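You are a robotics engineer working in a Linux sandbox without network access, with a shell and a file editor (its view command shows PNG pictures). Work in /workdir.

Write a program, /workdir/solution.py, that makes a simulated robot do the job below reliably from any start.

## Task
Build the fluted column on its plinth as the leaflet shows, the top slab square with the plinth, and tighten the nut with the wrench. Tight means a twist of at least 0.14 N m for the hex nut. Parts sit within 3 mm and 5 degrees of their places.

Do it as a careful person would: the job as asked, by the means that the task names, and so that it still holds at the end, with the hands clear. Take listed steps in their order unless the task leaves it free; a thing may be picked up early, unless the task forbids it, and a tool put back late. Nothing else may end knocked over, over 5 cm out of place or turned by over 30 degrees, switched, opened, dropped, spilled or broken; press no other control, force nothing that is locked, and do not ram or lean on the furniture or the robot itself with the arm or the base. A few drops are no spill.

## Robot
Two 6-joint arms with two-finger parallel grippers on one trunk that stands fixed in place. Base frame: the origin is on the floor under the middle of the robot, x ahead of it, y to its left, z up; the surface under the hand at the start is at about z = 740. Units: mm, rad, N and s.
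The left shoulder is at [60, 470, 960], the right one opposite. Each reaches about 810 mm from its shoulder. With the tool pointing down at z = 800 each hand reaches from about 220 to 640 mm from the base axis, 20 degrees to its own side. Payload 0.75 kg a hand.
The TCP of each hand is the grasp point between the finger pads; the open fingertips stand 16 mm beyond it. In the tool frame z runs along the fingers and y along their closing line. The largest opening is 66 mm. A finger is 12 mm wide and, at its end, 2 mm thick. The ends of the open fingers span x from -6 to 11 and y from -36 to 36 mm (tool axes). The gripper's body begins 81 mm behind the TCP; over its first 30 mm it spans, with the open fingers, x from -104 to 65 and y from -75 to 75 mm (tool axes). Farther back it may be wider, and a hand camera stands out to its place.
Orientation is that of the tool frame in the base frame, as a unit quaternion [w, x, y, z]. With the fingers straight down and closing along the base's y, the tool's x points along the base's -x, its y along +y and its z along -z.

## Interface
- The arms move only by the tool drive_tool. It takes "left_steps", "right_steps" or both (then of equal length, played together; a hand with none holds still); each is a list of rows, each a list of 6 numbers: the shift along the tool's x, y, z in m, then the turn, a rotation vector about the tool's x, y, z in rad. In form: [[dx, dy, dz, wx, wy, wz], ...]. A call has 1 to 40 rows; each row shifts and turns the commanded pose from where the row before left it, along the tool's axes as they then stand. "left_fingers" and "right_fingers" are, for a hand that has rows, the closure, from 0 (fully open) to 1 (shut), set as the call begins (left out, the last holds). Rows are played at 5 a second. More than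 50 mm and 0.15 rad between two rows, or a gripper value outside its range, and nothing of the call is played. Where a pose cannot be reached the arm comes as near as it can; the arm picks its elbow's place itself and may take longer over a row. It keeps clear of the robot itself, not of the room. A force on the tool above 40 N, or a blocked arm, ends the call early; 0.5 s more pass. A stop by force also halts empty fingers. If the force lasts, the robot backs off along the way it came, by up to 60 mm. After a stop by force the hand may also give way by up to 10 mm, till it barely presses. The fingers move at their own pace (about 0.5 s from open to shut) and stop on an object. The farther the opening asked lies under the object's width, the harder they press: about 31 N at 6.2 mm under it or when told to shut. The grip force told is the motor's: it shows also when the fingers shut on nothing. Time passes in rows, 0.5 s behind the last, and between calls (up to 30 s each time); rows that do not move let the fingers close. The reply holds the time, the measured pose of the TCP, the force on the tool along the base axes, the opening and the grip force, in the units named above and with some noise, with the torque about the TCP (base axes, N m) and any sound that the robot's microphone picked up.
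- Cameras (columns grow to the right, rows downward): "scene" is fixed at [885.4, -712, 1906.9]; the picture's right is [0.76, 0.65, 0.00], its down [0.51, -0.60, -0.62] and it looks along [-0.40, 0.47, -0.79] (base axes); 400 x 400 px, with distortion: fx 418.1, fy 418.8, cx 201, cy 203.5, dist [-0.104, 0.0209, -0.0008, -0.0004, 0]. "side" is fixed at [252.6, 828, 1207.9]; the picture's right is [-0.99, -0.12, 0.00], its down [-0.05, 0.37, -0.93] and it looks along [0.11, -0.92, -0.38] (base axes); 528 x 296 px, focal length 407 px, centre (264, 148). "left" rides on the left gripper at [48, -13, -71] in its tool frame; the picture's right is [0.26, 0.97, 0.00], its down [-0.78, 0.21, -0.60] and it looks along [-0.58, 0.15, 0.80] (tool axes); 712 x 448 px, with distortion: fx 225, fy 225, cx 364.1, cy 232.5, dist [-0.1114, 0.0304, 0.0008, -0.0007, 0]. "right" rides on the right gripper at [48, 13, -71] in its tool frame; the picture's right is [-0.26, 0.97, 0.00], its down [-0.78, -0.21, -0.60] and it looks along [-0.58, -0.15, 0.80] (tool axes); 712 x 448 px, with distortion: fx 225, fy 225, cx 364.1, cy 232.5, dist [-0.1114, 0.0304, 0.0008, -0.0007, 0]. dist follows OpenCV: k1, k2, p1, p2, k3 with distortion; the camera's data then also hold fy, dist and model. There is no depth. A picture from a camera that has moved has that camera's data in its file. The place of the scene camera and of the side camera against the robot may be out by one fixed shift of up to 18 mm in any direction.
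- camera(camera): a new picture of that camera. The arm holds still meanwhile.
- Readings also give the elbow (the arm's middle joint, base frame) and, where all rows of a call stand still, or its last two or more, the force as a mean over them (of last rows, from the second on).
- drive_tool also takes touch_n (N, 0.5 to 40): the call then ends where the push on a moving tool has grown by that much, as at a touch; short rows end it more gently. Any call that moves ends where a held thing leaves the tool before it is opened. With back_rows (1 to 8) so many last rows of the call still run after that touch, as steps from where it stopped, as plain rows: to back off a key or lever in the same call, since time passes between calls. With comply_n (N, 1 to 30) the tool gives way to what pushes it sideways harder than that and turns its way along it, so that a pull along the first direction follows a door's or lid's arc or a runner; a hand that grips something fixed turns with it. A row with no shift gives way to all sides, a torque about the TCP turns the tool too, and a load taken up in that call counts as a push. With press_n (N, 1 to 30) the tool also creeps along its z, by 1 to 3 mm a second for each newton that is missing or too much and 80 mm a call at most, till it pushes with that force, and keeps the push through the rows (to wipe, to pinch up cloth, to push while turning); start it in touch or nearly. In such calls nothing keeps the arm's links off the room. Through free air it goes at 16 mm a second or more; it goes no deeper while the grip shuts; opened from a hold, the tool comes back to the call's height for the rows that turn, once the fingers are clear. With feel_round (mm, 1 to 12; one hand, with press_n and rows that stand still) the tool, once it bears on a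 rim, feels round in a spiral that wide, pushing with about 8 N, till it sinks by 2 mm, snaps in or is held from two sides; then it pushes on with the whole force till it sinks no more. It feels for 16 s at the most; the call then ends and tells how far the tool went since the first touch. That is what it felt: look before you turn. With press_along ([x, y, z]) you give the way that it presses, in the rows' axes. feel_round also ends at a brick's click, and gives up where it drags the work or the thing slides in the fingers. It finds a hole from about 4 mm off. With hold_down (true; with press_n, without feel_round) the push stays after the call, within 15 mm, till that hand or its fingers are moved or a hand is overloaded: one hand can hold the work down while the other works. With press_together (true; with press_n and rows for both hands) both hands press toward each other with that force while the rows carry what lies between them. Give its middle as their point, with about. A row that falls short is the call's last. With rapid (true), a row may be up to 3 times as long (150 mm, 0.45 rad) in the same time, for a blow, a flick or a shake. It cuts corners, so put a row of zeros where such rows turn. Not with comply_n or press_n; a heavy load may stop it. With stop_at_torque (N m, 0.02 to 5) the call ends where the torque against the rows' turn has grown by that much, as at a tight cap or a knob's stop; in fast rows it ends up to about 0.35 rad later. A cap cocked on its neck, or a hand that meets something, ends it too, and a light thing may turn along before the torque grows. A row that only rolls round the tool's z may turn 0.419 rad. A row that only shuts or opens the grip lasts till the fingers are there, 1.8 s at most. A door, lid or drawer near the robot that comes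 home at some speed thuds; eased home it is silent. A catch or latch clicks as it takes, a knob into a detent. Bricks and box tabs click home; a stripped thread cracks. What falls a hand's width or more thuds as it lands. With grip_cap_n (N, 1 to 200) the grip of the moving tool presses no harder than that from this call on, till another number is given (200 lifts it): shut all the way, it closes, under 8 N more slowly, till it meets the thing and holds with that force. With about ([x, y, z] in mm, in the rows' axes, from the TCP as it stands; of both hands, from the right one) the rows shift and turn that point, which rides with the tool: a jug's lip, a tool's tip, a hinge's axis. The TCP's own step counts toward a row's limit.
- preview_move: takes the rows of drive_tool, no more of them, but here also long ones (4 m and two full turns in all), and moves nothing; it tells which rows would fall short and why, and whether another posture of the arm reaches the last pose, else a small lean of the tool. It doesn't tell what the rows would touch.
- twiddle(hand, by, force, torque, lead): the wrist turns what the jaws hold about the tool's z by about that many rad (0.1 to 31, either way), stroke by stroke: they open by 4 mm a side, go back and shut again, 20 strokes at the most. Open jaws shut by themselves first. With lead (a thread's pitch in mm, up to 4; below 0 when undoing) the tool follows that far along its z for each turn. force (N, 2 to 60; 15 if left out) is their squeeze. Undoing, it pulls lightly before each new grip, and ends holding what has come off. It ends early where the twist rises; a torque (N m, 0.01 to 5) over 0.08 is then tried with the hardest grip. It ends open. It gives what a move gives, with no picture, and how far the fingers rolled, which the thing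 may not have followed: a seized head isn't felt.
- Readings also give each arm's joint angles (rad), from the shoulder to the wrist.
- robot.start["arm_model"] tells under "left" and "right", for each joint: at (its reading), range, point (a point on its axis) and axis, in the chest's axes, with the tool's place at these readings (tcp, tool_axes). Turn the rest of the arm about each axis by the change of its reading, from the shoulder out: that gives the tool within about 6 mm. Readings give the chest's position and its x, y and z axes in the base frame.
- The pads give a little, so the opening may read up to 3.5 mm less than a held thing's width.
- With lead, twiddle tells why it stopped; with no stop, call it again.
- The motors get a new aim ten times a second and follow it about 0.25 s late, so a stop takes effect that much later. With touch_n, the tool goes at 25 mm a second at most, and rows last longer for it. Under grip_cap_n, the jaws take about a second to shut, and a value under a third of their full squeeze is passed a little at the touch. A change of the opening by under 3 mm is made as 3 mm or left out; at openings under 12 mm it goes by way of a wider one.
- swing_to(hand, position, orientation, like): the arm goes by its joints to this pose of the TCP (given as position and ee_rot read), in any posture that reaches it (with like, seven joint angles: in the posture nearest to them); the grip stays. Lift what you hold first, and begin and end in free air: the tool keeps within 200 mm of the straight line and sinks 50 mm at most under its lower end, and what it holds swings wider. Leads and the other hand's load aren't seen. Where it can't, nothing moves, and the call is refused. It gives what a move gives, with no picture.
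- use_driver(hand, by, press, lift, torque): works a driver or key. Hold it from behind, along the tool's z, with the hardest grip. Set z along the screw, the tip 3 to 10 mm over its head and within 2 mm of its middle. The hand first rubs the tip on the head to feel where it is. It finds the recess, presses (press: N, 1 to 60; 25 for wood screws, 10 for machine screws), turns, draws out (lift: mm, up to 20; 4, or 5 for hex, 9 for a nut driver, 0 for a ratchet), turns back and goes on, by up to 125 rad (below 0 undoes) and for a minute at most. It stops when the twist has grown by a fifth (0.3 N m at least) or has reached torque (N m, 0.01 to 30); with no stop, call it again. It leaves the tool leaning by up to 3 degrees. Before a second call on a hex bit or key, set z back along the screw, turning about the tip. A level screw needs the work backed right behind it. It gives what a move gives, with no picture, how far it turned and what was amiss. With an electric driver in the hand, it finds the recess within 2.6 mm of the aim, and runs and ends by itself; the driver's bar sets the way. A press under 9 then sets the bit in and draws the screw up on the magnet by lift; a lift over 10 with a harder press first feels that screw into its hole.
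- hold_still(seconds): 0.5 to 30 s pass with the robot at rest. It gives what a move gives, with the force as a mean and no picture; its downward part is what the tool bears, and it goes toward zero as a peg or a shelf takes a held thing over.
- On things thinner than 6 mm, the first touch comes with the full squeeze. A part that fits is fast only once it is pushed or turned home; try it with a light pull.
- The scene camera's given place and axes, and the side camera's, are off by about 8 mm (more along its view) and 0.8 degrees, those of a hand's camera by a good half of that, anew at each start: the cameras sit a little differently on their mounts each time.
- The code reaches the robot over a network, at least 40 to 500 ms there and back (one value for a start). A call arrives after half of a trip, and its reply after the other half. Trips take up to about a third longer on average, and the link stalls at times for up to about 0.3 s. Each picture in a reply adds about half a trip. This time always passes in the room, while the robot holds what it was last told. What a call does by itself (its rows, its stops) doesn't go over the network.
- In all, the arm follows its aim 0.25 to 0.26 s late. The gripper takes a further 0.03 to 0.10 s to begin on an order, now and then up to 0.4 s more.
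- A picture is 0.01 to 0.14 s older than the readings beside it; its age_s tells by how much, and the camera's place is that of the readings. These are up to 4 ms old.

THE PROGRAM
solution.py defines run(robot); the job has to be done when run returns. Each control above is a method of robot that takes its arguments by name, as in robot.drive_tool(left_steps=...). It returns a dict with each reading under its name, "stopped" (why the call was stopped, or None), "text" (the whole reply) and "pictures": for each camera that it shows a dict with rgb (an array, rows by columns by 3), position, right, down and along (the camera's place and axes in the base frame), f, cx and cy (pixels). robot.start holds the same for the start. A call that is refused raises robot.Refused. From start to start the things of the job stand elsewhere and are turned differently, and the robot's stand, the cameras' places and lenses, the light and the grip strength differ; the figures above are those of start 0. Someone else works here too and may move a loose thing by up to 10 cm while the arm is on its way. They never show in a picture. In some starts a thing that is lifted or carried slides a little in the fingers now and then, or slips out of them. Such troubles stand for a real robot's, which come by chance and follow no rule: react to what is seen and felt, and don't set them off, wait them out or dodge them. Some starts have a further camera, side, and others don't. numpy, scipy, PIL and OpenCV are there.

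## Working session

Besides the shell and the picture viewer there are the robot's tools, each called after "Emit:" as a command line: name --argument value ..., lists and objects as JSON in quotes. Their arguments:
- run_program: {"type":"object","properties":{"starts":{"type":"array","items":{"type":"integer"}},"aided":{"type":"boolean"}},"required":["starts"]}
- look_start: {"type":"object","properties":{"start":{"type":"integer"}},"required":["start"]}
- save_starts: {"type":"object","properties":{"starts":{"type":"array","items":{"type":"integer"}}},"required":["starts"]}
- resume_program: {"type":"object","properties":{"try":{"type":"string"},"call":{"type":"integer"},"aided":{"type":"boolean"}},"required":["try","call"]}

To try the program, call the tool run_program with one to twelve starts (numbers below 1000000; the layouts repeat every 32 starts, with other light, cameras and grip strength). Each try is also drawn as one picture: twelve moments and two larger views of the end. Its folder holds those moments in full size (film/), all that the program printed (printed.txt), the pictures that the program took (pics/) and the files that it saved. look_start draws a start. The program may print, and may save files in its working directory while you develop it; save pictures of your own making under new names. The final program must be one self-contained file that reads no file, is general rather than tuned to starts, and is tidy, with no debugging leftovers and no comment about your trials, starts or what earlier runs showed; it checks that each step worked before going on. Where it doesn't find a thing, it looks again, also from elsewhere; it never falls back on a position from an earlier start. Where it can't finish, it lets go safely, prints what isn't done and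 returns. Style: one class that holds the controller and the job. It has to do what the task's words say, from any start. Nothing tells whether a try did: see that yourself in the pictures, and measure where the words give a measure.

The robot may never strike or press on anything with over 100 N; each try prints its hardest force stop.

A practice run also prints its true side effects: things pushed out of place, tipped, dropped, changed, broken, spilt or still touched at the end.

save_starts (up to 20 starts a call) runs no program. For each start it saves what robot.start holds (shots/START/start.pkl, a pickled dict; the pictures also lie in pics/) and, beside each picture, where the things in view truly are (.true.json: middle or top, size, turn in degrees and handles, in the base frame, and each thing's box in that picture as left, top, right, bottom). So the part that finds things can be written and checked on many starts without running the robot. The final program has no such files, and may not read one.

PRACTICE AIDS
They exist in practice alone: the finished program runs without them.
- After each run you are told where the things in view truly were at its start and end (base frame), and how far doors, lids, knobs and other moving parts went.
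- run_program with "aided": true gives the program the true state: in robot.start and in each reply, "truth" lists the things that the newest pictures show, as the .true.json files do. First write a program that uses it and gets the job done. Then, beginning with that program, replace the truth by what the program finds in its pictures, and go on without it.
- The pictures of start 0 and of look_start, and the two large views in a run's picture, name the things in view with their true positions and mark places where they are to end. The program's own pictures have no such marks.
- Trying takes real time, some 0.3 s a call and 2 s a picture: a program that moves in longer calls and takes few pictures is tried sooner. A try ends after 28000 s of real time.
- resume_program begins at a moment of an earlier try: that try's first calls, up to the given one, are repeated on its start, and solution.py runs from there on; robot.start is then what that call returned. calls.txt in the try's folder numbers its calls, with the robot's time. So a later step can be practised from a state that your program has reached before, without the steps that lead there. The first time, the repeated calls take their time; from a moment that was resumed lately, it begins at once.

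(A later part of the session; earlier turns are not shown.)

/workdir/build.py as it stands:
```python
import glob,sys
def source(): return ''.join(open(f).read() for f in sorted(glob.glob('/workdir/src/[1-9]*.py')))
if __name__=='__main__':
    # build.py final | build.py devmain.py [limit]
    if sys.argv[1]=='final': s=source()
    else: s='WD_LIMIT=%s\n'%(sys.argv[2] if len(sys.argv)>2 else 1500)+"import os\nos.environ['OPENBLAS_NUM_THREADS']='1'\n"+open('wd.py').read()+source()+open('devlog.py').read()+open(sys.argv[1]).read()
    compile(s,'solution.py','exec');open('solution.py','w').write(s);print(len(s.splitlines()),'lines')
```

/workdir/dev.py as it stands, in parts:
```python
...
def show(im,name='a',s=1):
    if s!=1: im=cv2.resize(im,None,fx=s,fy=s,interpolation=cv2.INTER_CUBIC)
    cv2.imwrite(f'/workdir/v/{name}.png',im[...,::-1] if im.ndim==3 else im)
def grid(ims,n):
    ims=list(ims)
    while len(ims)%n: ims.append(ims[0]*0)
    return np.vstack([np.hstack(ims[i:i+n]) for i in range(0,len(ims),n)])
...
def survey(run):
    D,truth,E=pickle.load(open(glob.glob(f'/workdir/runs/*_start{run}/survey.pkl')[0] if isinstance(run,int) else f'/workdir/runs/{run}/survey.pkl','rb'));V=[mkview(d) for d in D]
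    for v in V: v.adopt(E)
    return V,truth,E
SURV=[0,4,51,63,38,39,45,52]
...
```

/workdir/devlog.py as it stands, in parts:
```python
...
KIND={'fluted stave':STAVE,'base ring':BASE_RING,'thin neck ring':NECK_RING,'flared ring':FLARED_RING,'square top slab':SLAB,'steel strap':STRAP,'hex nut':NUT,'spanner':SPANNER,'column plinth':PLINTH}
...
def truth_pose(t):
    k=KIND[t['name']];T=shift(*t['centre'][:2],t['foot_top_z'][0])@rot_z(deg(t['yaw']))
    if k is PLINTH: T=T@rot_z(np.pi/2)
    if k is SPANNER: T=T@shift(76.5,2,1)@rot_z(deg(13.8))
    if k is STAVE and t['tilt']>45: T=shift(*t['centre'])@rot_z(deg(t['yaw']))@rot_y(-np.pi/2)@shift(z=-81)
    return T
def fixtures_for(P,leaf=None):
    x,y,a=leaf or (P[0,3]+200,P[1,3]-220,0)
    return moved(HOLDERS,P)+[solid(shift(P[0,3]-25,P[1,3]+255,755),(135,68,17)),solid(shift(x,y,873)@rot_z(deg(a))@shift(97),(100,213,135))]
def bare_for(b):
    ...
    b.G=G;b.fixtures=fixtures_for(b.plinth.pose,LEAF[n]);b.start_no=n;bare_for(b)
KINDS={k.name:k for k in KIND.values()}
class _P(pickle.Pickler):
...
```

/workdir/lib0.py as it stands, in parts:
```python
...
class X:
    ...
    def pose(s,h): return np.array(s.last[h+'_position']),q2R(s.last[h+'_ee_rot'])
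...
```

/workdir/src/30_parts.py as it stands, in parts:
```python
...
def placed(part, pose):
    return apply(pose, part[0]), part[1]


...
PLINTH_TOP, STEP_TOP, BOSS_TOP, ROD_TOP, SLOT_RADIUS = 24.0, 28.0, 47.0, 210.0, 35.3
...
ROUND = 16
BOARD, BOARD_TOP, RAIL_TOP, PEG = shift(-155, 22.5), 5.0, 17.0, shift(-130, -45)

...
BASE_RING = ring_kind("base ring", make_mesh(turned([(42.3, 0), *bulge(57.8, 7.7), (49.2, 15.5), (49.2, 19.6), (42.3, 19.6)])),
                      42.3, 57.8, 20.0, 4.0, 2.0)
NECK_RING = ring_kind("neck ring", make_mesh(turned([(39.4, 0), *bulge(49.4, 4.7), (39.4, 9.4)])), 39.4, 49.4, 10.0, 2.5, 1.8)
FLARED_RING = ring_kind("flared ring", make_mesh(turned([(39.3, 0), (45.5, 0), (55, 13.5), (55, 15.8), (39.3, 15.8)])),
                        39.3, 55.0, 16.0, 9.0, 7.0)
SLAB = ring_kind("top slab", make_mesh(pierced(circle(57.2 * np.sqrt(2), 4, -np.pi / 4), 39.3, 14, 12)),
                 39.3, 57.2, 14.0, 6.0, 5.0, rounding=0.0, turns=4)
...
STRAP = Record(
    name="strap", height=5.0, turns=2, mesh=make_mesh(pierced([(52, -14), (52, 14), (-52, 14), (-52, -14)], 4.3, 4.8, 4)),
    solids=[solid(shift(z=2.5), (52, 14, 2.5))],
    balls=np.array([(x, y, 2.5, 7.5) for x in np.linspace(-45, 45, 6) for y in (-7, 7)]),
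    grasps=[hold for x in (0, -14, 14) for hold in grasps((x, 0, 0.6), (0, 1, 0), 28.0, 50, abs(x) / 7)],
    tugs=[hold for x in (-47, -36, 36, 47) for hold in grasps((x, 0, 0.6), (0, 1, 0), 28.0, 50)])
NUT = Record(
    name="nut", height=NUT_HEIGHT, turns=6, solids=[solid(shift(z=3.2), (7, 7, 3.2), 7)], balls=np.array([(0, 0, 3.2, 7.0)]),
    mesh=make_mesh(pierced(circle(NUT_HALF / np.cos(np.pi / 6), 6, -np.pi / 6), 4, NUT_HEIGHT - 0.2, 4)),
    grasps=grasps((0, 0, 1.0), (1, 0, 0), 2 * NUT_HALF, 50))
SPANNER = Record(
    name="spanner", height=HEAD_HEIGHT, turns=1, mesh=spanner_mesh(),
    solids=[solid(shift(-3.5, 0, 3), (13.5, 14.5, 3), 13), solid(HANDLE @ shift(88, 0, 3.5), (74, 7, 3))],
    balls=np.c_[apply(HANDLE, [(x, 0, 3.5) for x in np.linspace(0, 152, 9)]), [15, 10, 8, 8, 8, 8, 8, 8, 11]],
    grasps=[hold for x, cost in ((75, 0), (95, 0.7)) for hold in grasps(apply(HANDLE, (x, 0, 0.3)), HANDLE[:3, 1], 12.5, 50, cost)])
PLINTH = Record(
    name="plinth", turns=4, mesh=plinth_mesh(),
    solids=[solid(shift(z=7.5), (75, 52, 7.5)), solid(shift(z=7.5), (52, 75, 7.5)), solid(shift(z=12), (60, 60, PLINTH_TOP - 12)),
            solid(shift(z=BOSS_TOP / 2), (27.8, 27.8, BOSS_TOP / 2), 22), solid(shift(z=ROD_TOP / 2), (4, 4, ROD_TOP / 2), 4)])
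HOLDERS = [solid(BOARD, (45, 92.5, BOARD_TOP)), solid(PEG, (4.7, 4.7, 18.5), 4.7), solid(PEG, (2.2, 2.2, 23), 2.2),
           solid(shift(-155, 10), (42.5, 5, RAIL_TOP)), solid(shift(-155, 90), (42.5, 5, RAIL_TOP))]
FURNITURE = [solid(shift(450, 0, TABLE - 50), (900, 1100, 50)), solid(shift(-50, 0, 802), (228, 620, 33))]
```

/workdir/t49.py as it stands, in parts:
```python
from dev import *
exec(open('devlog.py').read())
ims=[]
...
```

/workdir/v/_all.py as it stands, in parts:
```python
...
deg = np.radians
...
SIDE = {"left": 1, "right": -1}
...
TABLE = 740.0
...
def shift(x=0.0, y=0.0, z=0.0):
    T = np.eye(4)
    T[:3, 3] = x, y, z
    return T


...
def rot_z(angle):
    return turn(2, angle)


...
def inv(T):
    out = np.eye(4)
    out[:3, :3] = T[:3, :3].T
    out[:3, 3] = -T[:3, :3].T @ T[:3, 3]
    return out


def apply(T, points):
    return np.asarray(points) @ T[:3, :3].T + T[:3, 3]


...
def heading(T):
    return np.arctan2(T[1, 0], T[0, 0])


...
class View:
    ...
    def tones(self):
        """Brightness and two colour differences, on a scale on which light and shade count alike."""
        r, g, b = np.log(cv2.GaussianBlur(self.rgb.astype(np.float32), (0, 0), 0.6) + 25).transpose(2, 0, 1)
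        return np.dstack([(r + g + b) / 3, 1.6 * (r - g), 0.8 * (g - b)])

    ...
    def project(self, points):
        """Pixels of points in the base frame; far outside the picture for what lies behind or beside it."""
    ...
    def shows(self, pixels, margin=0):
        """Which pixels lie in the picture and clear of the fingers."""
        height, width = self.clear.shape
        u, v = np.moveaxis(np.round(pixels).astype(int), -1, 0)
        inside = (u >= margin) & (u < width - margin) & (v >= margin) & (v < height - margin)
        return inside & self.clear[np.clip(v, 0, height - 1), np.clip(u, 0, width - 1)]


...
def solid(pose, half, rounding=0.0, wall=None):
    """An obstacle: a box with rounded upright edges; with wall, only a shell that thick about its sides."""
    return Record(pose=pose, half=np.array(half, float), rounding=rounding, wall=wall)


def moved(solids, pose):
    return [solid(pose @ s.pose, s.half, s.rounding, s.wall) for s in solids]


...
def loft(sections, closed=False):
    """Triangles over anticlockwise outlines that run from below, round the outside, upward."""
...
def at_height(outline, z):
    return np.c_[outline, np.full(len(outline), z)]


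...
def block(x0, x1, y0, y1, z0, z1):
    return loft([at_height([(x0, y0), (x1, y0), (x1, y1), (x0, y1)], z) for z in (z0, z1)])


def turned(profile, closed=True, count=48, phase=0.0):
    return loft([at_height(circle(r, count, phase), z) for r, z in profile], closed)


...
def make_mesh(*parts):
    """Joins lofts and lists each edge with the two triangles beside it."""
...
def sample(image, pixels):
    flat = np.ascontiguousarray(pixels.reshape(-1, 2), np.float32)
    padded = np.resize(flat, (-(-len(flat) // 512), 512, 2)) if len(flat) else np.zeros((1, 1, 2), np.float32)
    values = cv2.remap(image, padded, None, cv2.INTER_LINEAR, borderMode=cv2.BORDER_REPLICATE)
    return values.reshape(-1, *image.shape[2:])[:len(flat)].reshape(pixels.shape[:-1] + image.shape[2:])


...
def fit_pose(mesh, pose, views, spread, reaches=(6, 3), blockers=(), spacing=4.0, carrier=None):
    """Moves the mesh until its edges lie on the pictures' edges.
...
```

View /workdir/v/a.png

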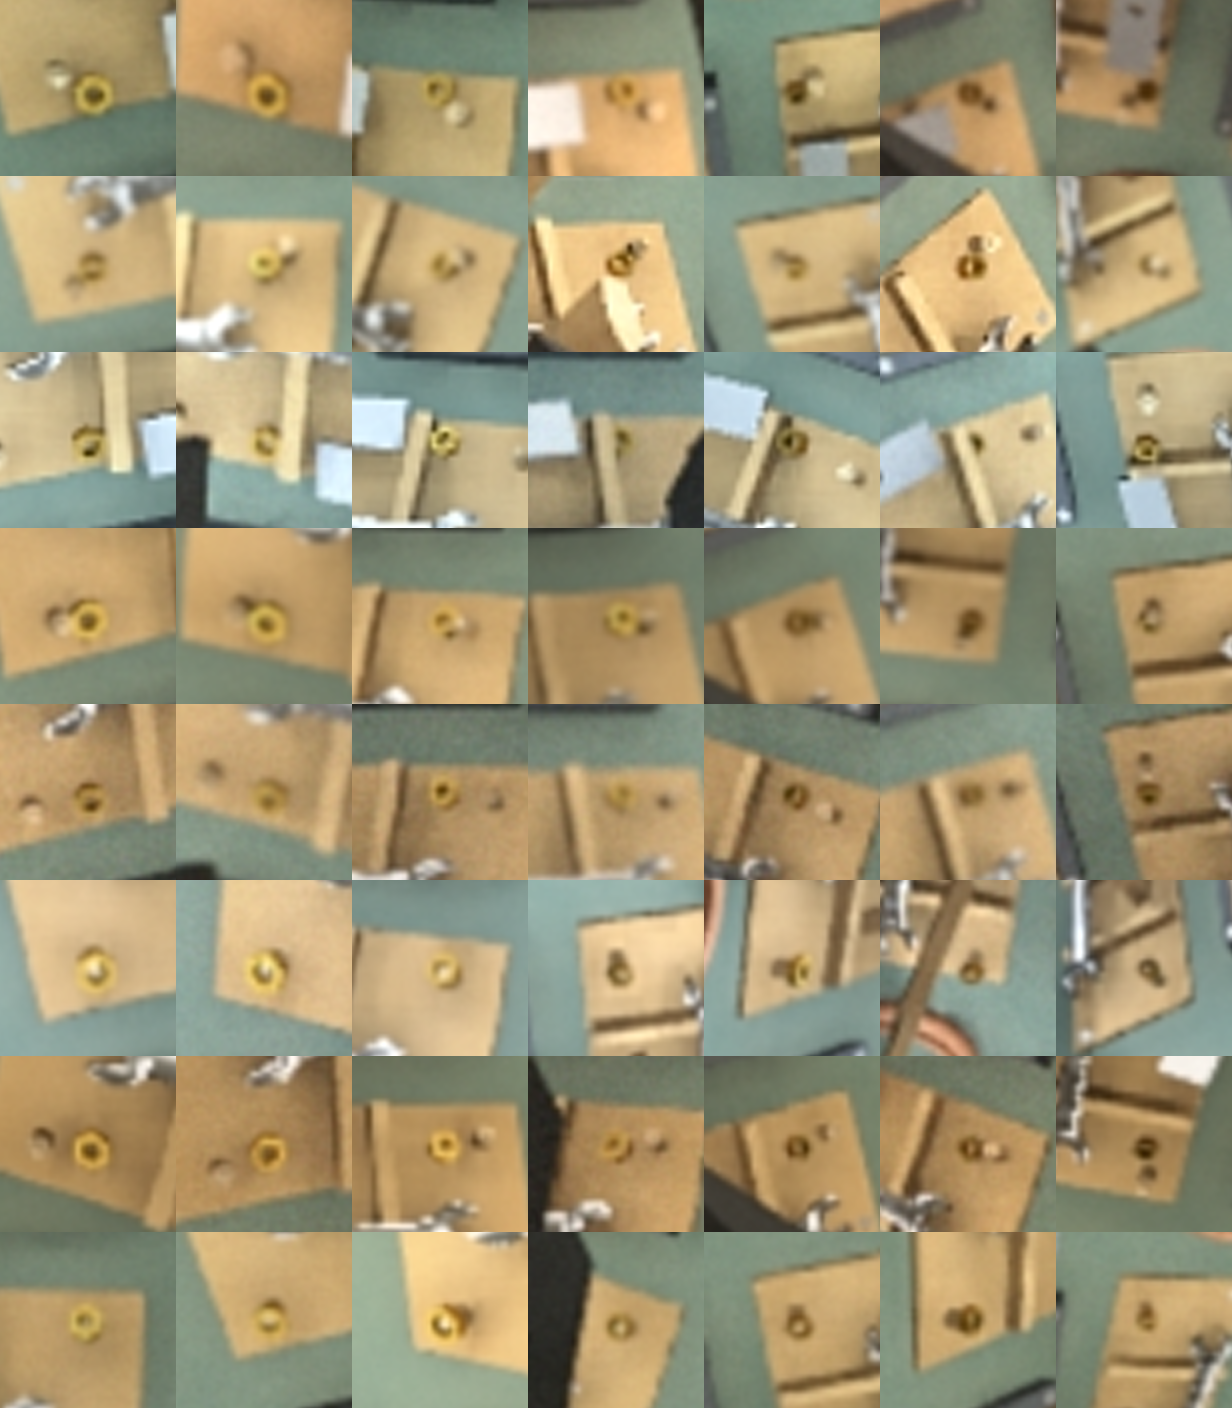

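```bash
cd /workdir && python3 - <<'E'
s=open('src/30_parts.py').read()
old=s[s.index('HOLDERS = ['):s.index('FURNITURE = [')]
new='''BOARD = Record(
    name="tool board", turns=1, height=BOARD_TOP,
    mesh=make_mesh(block(-45, 45, -92.5, 92.5, 1, BOARD_TOP), *[block(-42.5, 42.5, y - 5, y + 5, BOARD_TOP, RAIL_TOP) for y in RAILS],
                   placed(turned([(4.7, BOARD_TOP), (4.7, PEG_TOP), (2.2, PEG_TOP), (2.2, 23)], False, 12), PEG)),
    solids=[solid(shift(), (45, 92.5, BOARD_TOP)), solid(PEG, (4.7, 4.7, PEG_TOP), 4.7), solid(PEG, (2.2, 2.2, 23), 2.2),
            *[solid(shift(y=y), (42.5, 5, RAIL_TOP)) for y in RAILS]])
RACK = Record(name="rack", turns=2, height=30.0, mesh=make_mesh(block(-127, 127, -57, 57, 1, 30)), solids=[solid(shift(), (130, 60, 32))])
LEAFLET = Record(
    name="leaflet", turns=2, height=0.0,
    mesh=make_mesh(loft([at_height([(-x, -210), (x, -210), (x, 210), (-x, 210)], z) for x, z in ((96, 1), (1, 265))])),
    solids=[solid(shift(), (100 - 24 * k, 214, 70 + 66 * k)) for k in range(4)])
'''
s=s.replace(old,new)
s=s.replace("BOARD, BOARD_TOP, RAIL_TOP, PEG = shift(-155, 22.5), 5.0, 17.0, shift(-130, -45)","BOARD_TOP, RAIL_TOP, PEG_TOP, RAILS, PEG = 5.0, 17.0, 18.5, (-12.5, 67.5), shift(25, -67.5)")
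s=s.replace('''name="plinth", turns=4, mesh''','''name="plinth", turns=4, height=PLINTH_TOP, mesh''')
open('src/30_parts.py','w').write(s)
s=open('devlog.py').read()
s=s.replace("moved(HOLDERS,P)","moved(BOARD.solids,P@shift(-155,22.5))").replace("KINDS={k.name:k for k in KIND.values()}","KINDS={k.name:k for k in [*KIND.values(),BOARD,RACK,LEAFLET]}")
open('devlog.py','w').write(s)
E
cat > src/40_find.py <<'E'


# ---------------------------------------------------------------- finding things on the table

CELL, CORNER, CELLS = 2.5, np.array([150.0, -750.0]), (320, 600)
# Colours, against the table's: how much redder and how much yellower, and by how much each may differ.
BARE, WOOD, RED_WOOD, DARK_WOOD = (0, 0, 0.09, 0.05), (0.44, -0.03, 0.17, 0.06), (0.62, -0.12, 0.17, 0.06), (0.36, -0.12, 0.17, 0.06)
STEEL, BRASS = (0.16, -0.155, 0.11, 0.06), (0.4, 0.25, 0.25, 0.17)


def place_of(cells):
    return CORNER + CELL * (np.asarray(cells) + 0.5)


def ground(z, every):
    """Points at this height over the middles of the cells, taken so many at a time each way."""
    return np.dstack([place_of((np.moveaxis(np.indices(np.array(CELLS) // every), 0, -1) + 0.5) * every - 0.5),
                      np.full(np.array(CELLS) // every, z)])


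def peaks(image, least, count, apart=25.0):
    """The cells of the highest peaks."""
    cells = np.argwhere((image == ndimage.maximum_filter(image, int(apart / CELL) | 1)) & (image > least))
    return cells[np.argsort(-image[tuple(cells.T)])[:count]]


def stencil(mesh, pose):
    """A filter for the mesh's shape from above, against a narrow band round it."""
    points = apply(pose, mesh.points)[:, :2] / CELL
    half = int(np.abs(points).max()) + 5
    mask = np.zeros((2 * half + 1,) * 2, np.uint8)
    for corners in np.round((points[mesh.triangles][..., ::-1] + half) * 16).astype(np.int32):
        cv2.fillConvexPoly(mask, corners, 1, cv2.LINE_8, 4)
    band = cv2.dilate(mask, np.ones((7, 7), np.uint8)) - mask
    return (mask / mask.sum() - 0.7 * band / band.sum()).astype(np.float32)


class Survey:
    """What a set of pictures from above tells about the table."""

    def __init__(self, views):
        self.views, self.tint, self.layers = views, {}, {}
        for hand in SIDE:
            seen = [(view, view.project(ground(TABLE, 8)[5:-8, 12:-12])) for view in views if view.hand == hand]
            colours = np.vstack([sample(view.tones, pixels[view.shows(pixels)]) for view, pixels in seen] + [np.zeros((1, 3))])[:, 1:]
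            some = colours[::len(colours) // 200 + 1]
            near = np.linalg.norm(some[:, None] - colours, axis=2) < 0.05
            self.tint[hand] = colours[near[near.sum(1).argmax()]].mean(0)
        bare = cv2.morphologyEx((self.layer(TABLE, BARE) > 0.4).astype(np.uint8), cv2.MORPH_OPEN, np.ones((15, 15), np.uint8))
        table = cv2.fillConvexPoly(np.zeros(CELLS, np.uint8), cv2.convexHull(cv2.findNonZero(bare)), 1)
        self.inland = CELL * (ndimage.distance_transform_edt(np.pad(table, 1))[1:-1, 1:-1] - ndimage.distance_transform_edt(1 - table))

    def layer(self, z, colour):
        """For each cell, the share of the pictures that show this colour at this height over it."""
        if (round(z), colour) not in self.layers:
            points, total = ground(z, 4), np.zeros(CELLS + (2,), np.float32)
            for view in self.views:
                red, yellow = np.moveaxis(view.tones[..., 1:] - self.tint[view.hand].astype(np.float32), -1, 0)
                off = ((red - colour[0]) / colour[2]) ** 2 + ((yellow - 0.4 * red - colour[1]) / colour[3]) ** 2
                where = np.dstack([view.project(points), 1 / (1 + ((points - view.eye) ** 2).sum(2) / 350 ** 2)])
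                where = cv2.resize(where.astype(np.float32), CELLS[::-1])
                image = np.dstack([view.clear / (1 + off ** 3), view.clear]).astype(np.float32)
                total += cv2.remap(image, where[..., 0], where[..., 1], cv2.INTER_LINEAR) * where[..., 2:]
            self.layers[round(z), colour] = total[..., 0] / (total[..., 1] + 0.3)
        return self.layers[round(z), colour]

    def nearest(self, point, count):
        """The pictures that show a point from closest."""
        return sorted((view for view in self.views if view.shows(view.project(point), 10)),
                      key=lambda view: np.linalg.norm(view.eye - point))[:count]

    def shapes(self, mesh, rest, colour, level, yaws, count):
        """Poses at which a shape that lies as rest has it stands out in its colour, on a level at this height."""
        layer, rest = self.layer(level, colour), shift(*-apply(rest, mesh.middle)[:2]) @ rest
        fits = np.array([cv2.filter2D(layer, -1, stencil(mesh, rot_z(yaw) @ rest), borderType=cv2.BORDER_CONSTANT) for yaw in yaws])
        best = np.where(self.inland > 0, fits.max(0), 0)
        return [(best[i, j], shift(*place_of((i, j))) @ rot_z(yaws[fits[:, i, j].argmax()]) @ rest) for i, j in peaks(best, 0.08, count)]

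    def posts(self, table):
        """Places where something of wood stands upright."""
        wood = np.array([self.layer(table + z, WOOD) for z in (55, 85, 115, 145)])
        return place_of(peaks(np.where(self.inland > 0, wood.mean(0) + wood.min(0), 0) / 2, 0.5, 14))
E
cat > t50.py <<'E'
from dev import *
exec(open('devlog.py').read())
ims=[]
for n in SURV:
    V,truth,E=survey(n);t0=time.process_time();S=Survey(V)
    T=[t for t in truth if t['name']=='column plinth'][0];P=truth_pose(T);f=fit_pose(PLINTH.mesh,P,V,[4,4,1.5,.001,.001,.1],(6,3,2));G=f.pose@inv(P);tb=f.pose[2,3]
    wood = np.array([S.layer(tb + z, WOOD) for z in (55, 85, 115, 145)]);m=(wood.mean(0)+wood.min(0))/2
    C=np.array([apply(G,t['centre'])[:2] for t in truth if t['name']=='fluted stave' and t['tilt']<45])
    print(n,len(C),'table %.1f'%tb,' '.join('%.2f/%.0f'%(m[tuple(((p-CORNER)/CELL).astype(int))],np.linalg.norm(C-p,axis=1).min()) for p in S.posts(tb)),'%.1fs'%(time.process_time()-t0))
    for name,k,col,yaws in (('column plinth',PLINTH,WOOD,range(0,90,10)),('base ring',BASE_RING,RED_WOOD,[0]),('flared ring',FLARED_RING,RED_WOOD,[0]),('thin neck ring',NECK_RING,DARK_WOOD,[0]),('square top slab',SLAB,WOOD,range(0,90,10)),('steel strap',STRAP,STEEL,range(0,180,10)),('hex nut',NUT,BRASS,[0]),('spanner',SPANNER,STEEL,range(0,360,6))):
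        t=[t for t in truth if t['name']==name]
        if not t: continue
        t=t[0];c=apply(G,t['centre']);z=tb+(k.height*.8+t['foot_top_z'][0]-740)
        print('   %-16s'%name,' '.join('%.2f/%.0f'%(s,np.linalg.norm((apply(p,k.mesh.middle)-c)[:2])) for s,p in S.shapes(k.mesh,np.eye(4),col,z,deg(np.array(yaws)),4)))
    for k,col,yaws in((BOARD,WOOD,range(0,180,8)),(RACK,WOOD,range(0,180,6)),(LEAFLET,STEEL,range(0,180,6))):
        print('   %-16s'%k.name,' '.join('%.2f/%s%.0f'%(s,(p[:2,3]-f.pose[:2,3]).round(),np.degrees(heading(p))) for s,p in S.shapes(k.mesh,np.eye(4),col,tb+k.height,deg(np.array(yaws)),3)))
    print('%.1fs'%(time.process_time()-t0))
    if n in(4,63): ims+=[(np.clip(x,0,1)*255).astype(np.uint8)[::-1,::-1][:,40:-30] for x in (m,S.layer(tb,BARE)*.7+.3*(S.inland>0),S.layer(tb+14,WOOD),S.layer(tb+14,RED_WOOD)+S.layer(tb+10,BRASS),S.layer(tb+5,STEEL),S.layer(tb+8,DARK_WOOD))]
show(grid(ims,3))
E
python3 t50.py
```

```text
0 8 table 739.4 0.94/8 0.94/8 0.94/8 0.94/10 0.94/6 0.94/5 0.94/10 0.93/5 0.92/4 0.63/76 0.62/66 0.62/75 0.61/57 0.60/88 1.2s
   column plinth    0.62/3 0.55/243 0.54/257 0.45/243
   base ring        0.55/2 0.52/162 0.16/93 0.16/92
   flared ring      0.70/1 0.65/160 0.18/89 0.18/89
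   thin neck ring   0.58/2 0.18/442 0.18/371 0.18/369
   square top slab  0.68/2 0.46/400 0.37/646 0.36/642
   steel strap      0.73/1 0.39/453 0.37/427 0.36/560
   hex nut          0.39/1
   spanner          0.45/3 0.39/51 0.39/58 0.38/474
   tool board       0.45/[2. 3.]32 0.45/[-15.   1.]0 0.44/[-113.  253.]176
   rack             0.62/[-30. 238.]0 0.45/[-78. 238.]0 0.39/[-68.  -7.]6
   leaflet          0.43/[ 285. -259.]174 0.33/[ 440. -532.]0 0.32/[ 362. -409.]72
4.4s
4 8 table 737.7 0.94/9 0.91/4 0.91/11 0.91/2 0.91/10 0.90/4 0.90/7 0.90/9 0.89/9 0.55/42 0.50/52 1.2s
   column plinth    0.60/3 0.44/255 0.38/239 0.37/184
   base ring        0.54/1 0.47/217 0.09/91 0.08/92
   flared ring      0.66/1 0.65/219 0.11/300 0.11/303
   thin neck ring   0.53/2 0.14/568 0.13/444 0.13/558
   square top slab  0.53/3 0.44/361 0.31/607 0.28/481
   steel strap      0.47/2 0.47/412 0.45/583 0.44/478
   hex nut          0.27/1 0.10/636
   spanner          0.40/404 0.36/366 0.35/595 0.35/608
   tool board       0.57/[-155.   24.]0 0.44/[5. 2.]32 0.37/[-65. 222.]88
   rack             0.45/[-32. 239.]0 0.39/[-57.  19.]162 0.36/[-152.   27.]90
   leaflet          0.41/[ 275. -138.]0 0.40/[ 295. -138.]0 0.37/[295. -83.]0
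4.5s
51 7 table 742.8 0.93/2 0.93/8 0.92/9 0.92/4 0.92/9 0.91/4 0.90/7 0.88/5 0.55/54 0.52/36 1.2s
   column plinth    0.63/1 0.47/255 0.45/243 0.38/241
   base ring        0.53/2 0.50/182 0.15/95 0.15/93
   flared ring      0.67/1 0.64/182 0.16/89 0.10/236
   thin neck ring   0.56/2 0.22/490 0.22/469 0.22/565
   square top slab  0.64/3 0.45/396 0.34/628 0.30/628
   steel strap      0.57/1 0.38/437 0.36/358 0.32/386
   hex nut          0.38/1
   spanner          0.37/74 0.36/63 0.35/3 0.34/457
   tool board       0.52/[-155.   21.]0 0.45/[2. 1.]128 0.39/[-80. 221.]88
   rack             0.54/[-35. 241.]0 0.39/[-85. 241.]0 0.38/[-53.   6.]174
   leaflet          0.31/[ 280. -226.]0 0.31/[ 340. -229.]0 0.28/[ 340. -171.]0
4.3s
63 7 table 742.5 0.93/4 0.92/7 0.92/8 0.91/7 0.91/9 0.90/11 0.89/1 0.87/9 0.81/25 0.67/91 0.63/98 0.62/115 0.62/109 0.62/82 1.1s
   column plinth    0.56/3 0.49/259 0.48/243 0.41/45
   base ring        0.53/3 0.52/261 0.09/332 0.08/92
   flared ring      0.68/2 0.64/262 0.09/89 0.09/88
   thin neck ring   0.59/1 0.15/284 0.14/187 0.12/568
   square top slab  0.47/1 0.43/379 0.38/442 0.37/523
   steel strap      0.67/1 0.46/217 0.40/307 0.40/237
   hex nut          0.36/2
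   spanner          0.44/3 0.43/469 0.39/449 0.39/427
   tool board       0.60/[-155.   19.]0 0.57/[-155.   37.]0 0.44/[-25.  29.]8
   rack             0.53/[-33. 242.]0 0.42/[-13.  39.]102 0.41/[ 7. 39.]78
   leaflet          0.42/[ 382. -188.]0 0.40/[ 315. -188.]174 0.39/[ 382. -153.]0
4.3s
38 8 table 740.2 0.94/2 0.93/9 0.93/5 0.93/4 0.92/6 0.92/4 0.90/6 0.89/9 0.89/10 0.62/50 0.61/32 0.59/106 0.57/121 0.54/122 1.1s
   column plinth    0.62/1 0.55/254 0.54/242 0.44/243
   base ring        0.54/1 0.44/216 0.09/133 0.09/93
   flared ring      0.65/219 0.58/1 0.10/88 0.10/263
   thin neck ring   0.60/0 0.19/546 0.18/287 0.18/285
   square top slab  0.68/1 0.45/369 0.38/603 0.35/599
   steel strap      0.75/1 0.38/419 0.38/197 0.37/429
   hex nut          0.33/2
   spanner          0.43/1 0.40/343 0.39/309 0.36/474
   tool board       0.61/[-156.   21.]0 0.45/[7. 3.]32 0.44/[-76. 221.]88
   rack             0.62/[-33. 241.]0 0.41/[-86. 241.]0 0.40/[-53.   6.]174
   leaflet          0.39/[ 277. -264.]0 0.37/[ 337. -264.]0 0.30/[ 319. -207.]24
4.4s
39 8 table 738.3 0.94/6 0.93/8 0.93/11 0.92/1 0.92/8 0.92/7 0.92/6 0.92/9 0.90/11 0.90/8 0.60/48 0.58/141 0.57/92 0.57/106 1.1s
   column plinth    0.62/1 0.55/255 0.49/242 0.44/244
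   base ring        0.58/1 0.44/235 0.09/190 0.09/324
   flared ring      0.65/236 0.59/1 0.10/90 0.10/194
   thin neck ring   0.62/0 0.20/497 0.19/411 0.18/463
   square top slab  0.62/1 0.46/455 0.36/700 0.34/678
   steel strap      0.40/159 0.38/2 0.36/223 0.35/240
   hex nut          0.35/2
   tool board       0.60/[-156.   21.]0 0.58/[-156.   38.]0 0.45/[-71. 221.]88
   rack             0.58/[-31. 238.]0 0.42/[-51.   8.]174 0.41/[-71.   1.]0
   leaflet          0.40/[ 312. -144.]6 0.32/[ 439. -144.]0 0.30/[ 439. -529.]0
3.7s
45 8 table 736.6 0.94/5 0.94/8 0.94/10 0.94/3 0.93/6 0.93/5 0.92/9 0.91/8 0.64/41 0.58/84 0.56/69 0.53/168 0.52/138 0.52/141 1.2s
   column plinth    0.60/0 0.56/255 0.54/244 0.44/243
   base ring        0.57/1 0.52/149 0.17/93 0.16/91
   flared ring      0.69/1 0.66/151 0.19/89 0.18/89
   thin neck ring   0.62/2 0.18/566 0.17/601 0.17/174
   square top slab  0.68/1 0.45/438 0.37/678 0.36/678
   steel strap      0.46/5 0.41/523 0.38/397 0.36/343
   hex nut          0.38/1
   spanner          0.47/3 0.34/411 0.34/128 0.34/117
   tool board       0.58/[-155.   22.]0 0.43/[-112.  252.]0 0.43/[ 13. 257.]88
   rack             0.62/[-30. 240.]0 0.42/[-85. 240.]0 0.42/[ 3. 37.]84
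   leaflet          0.41/[ 288. -110.]6 0.38/[ 290. -140.]6 0.36/[ 295. -198.]6
4.5s
52 8 table 737.6 0.94/9 0.93/9 0.92/3 0.92/2 0.92/7 0.91/6 0.91/10 0.91/7 0.90/11 0.67/55 0.64/39 0.61/77 0.60/77 0.57/55 1.1s
   column plinth    0.56/3 0.48/255 0.43/239 0.36/239
   base ring        0.53/2 0.47/214 0.09/90 0.08/93
   flared ring      0.63/1 0.62/215 0.10/165 0.09/235
   thin neck ring   0.56/0 0.16/436 0.16/363 0.15/226
   square top slab  0.60/2 0.42/418 0.34/667 0.29/641
   steel strap      0.57/1 0.47/194 0.39/342 0.38/350
   hex nut          0.32/1 0.09/618
   spanner          0.41/1 0.41/391 0.35/586 0.33/471
   tool board       0.57/[-153.   22.]0 0.42/[-1. -0.]144 0.39/[-111.  242.]0
   rack             0.53/[-31. 240.]0 0.43/[-71. 240.]0 0.39/[-148.   35.]90
   leaflet          0.43/[ 244. -155.]0 0.33/[ 314. -198.]54 0.32/[ 387. -153.]0
4.3s
```

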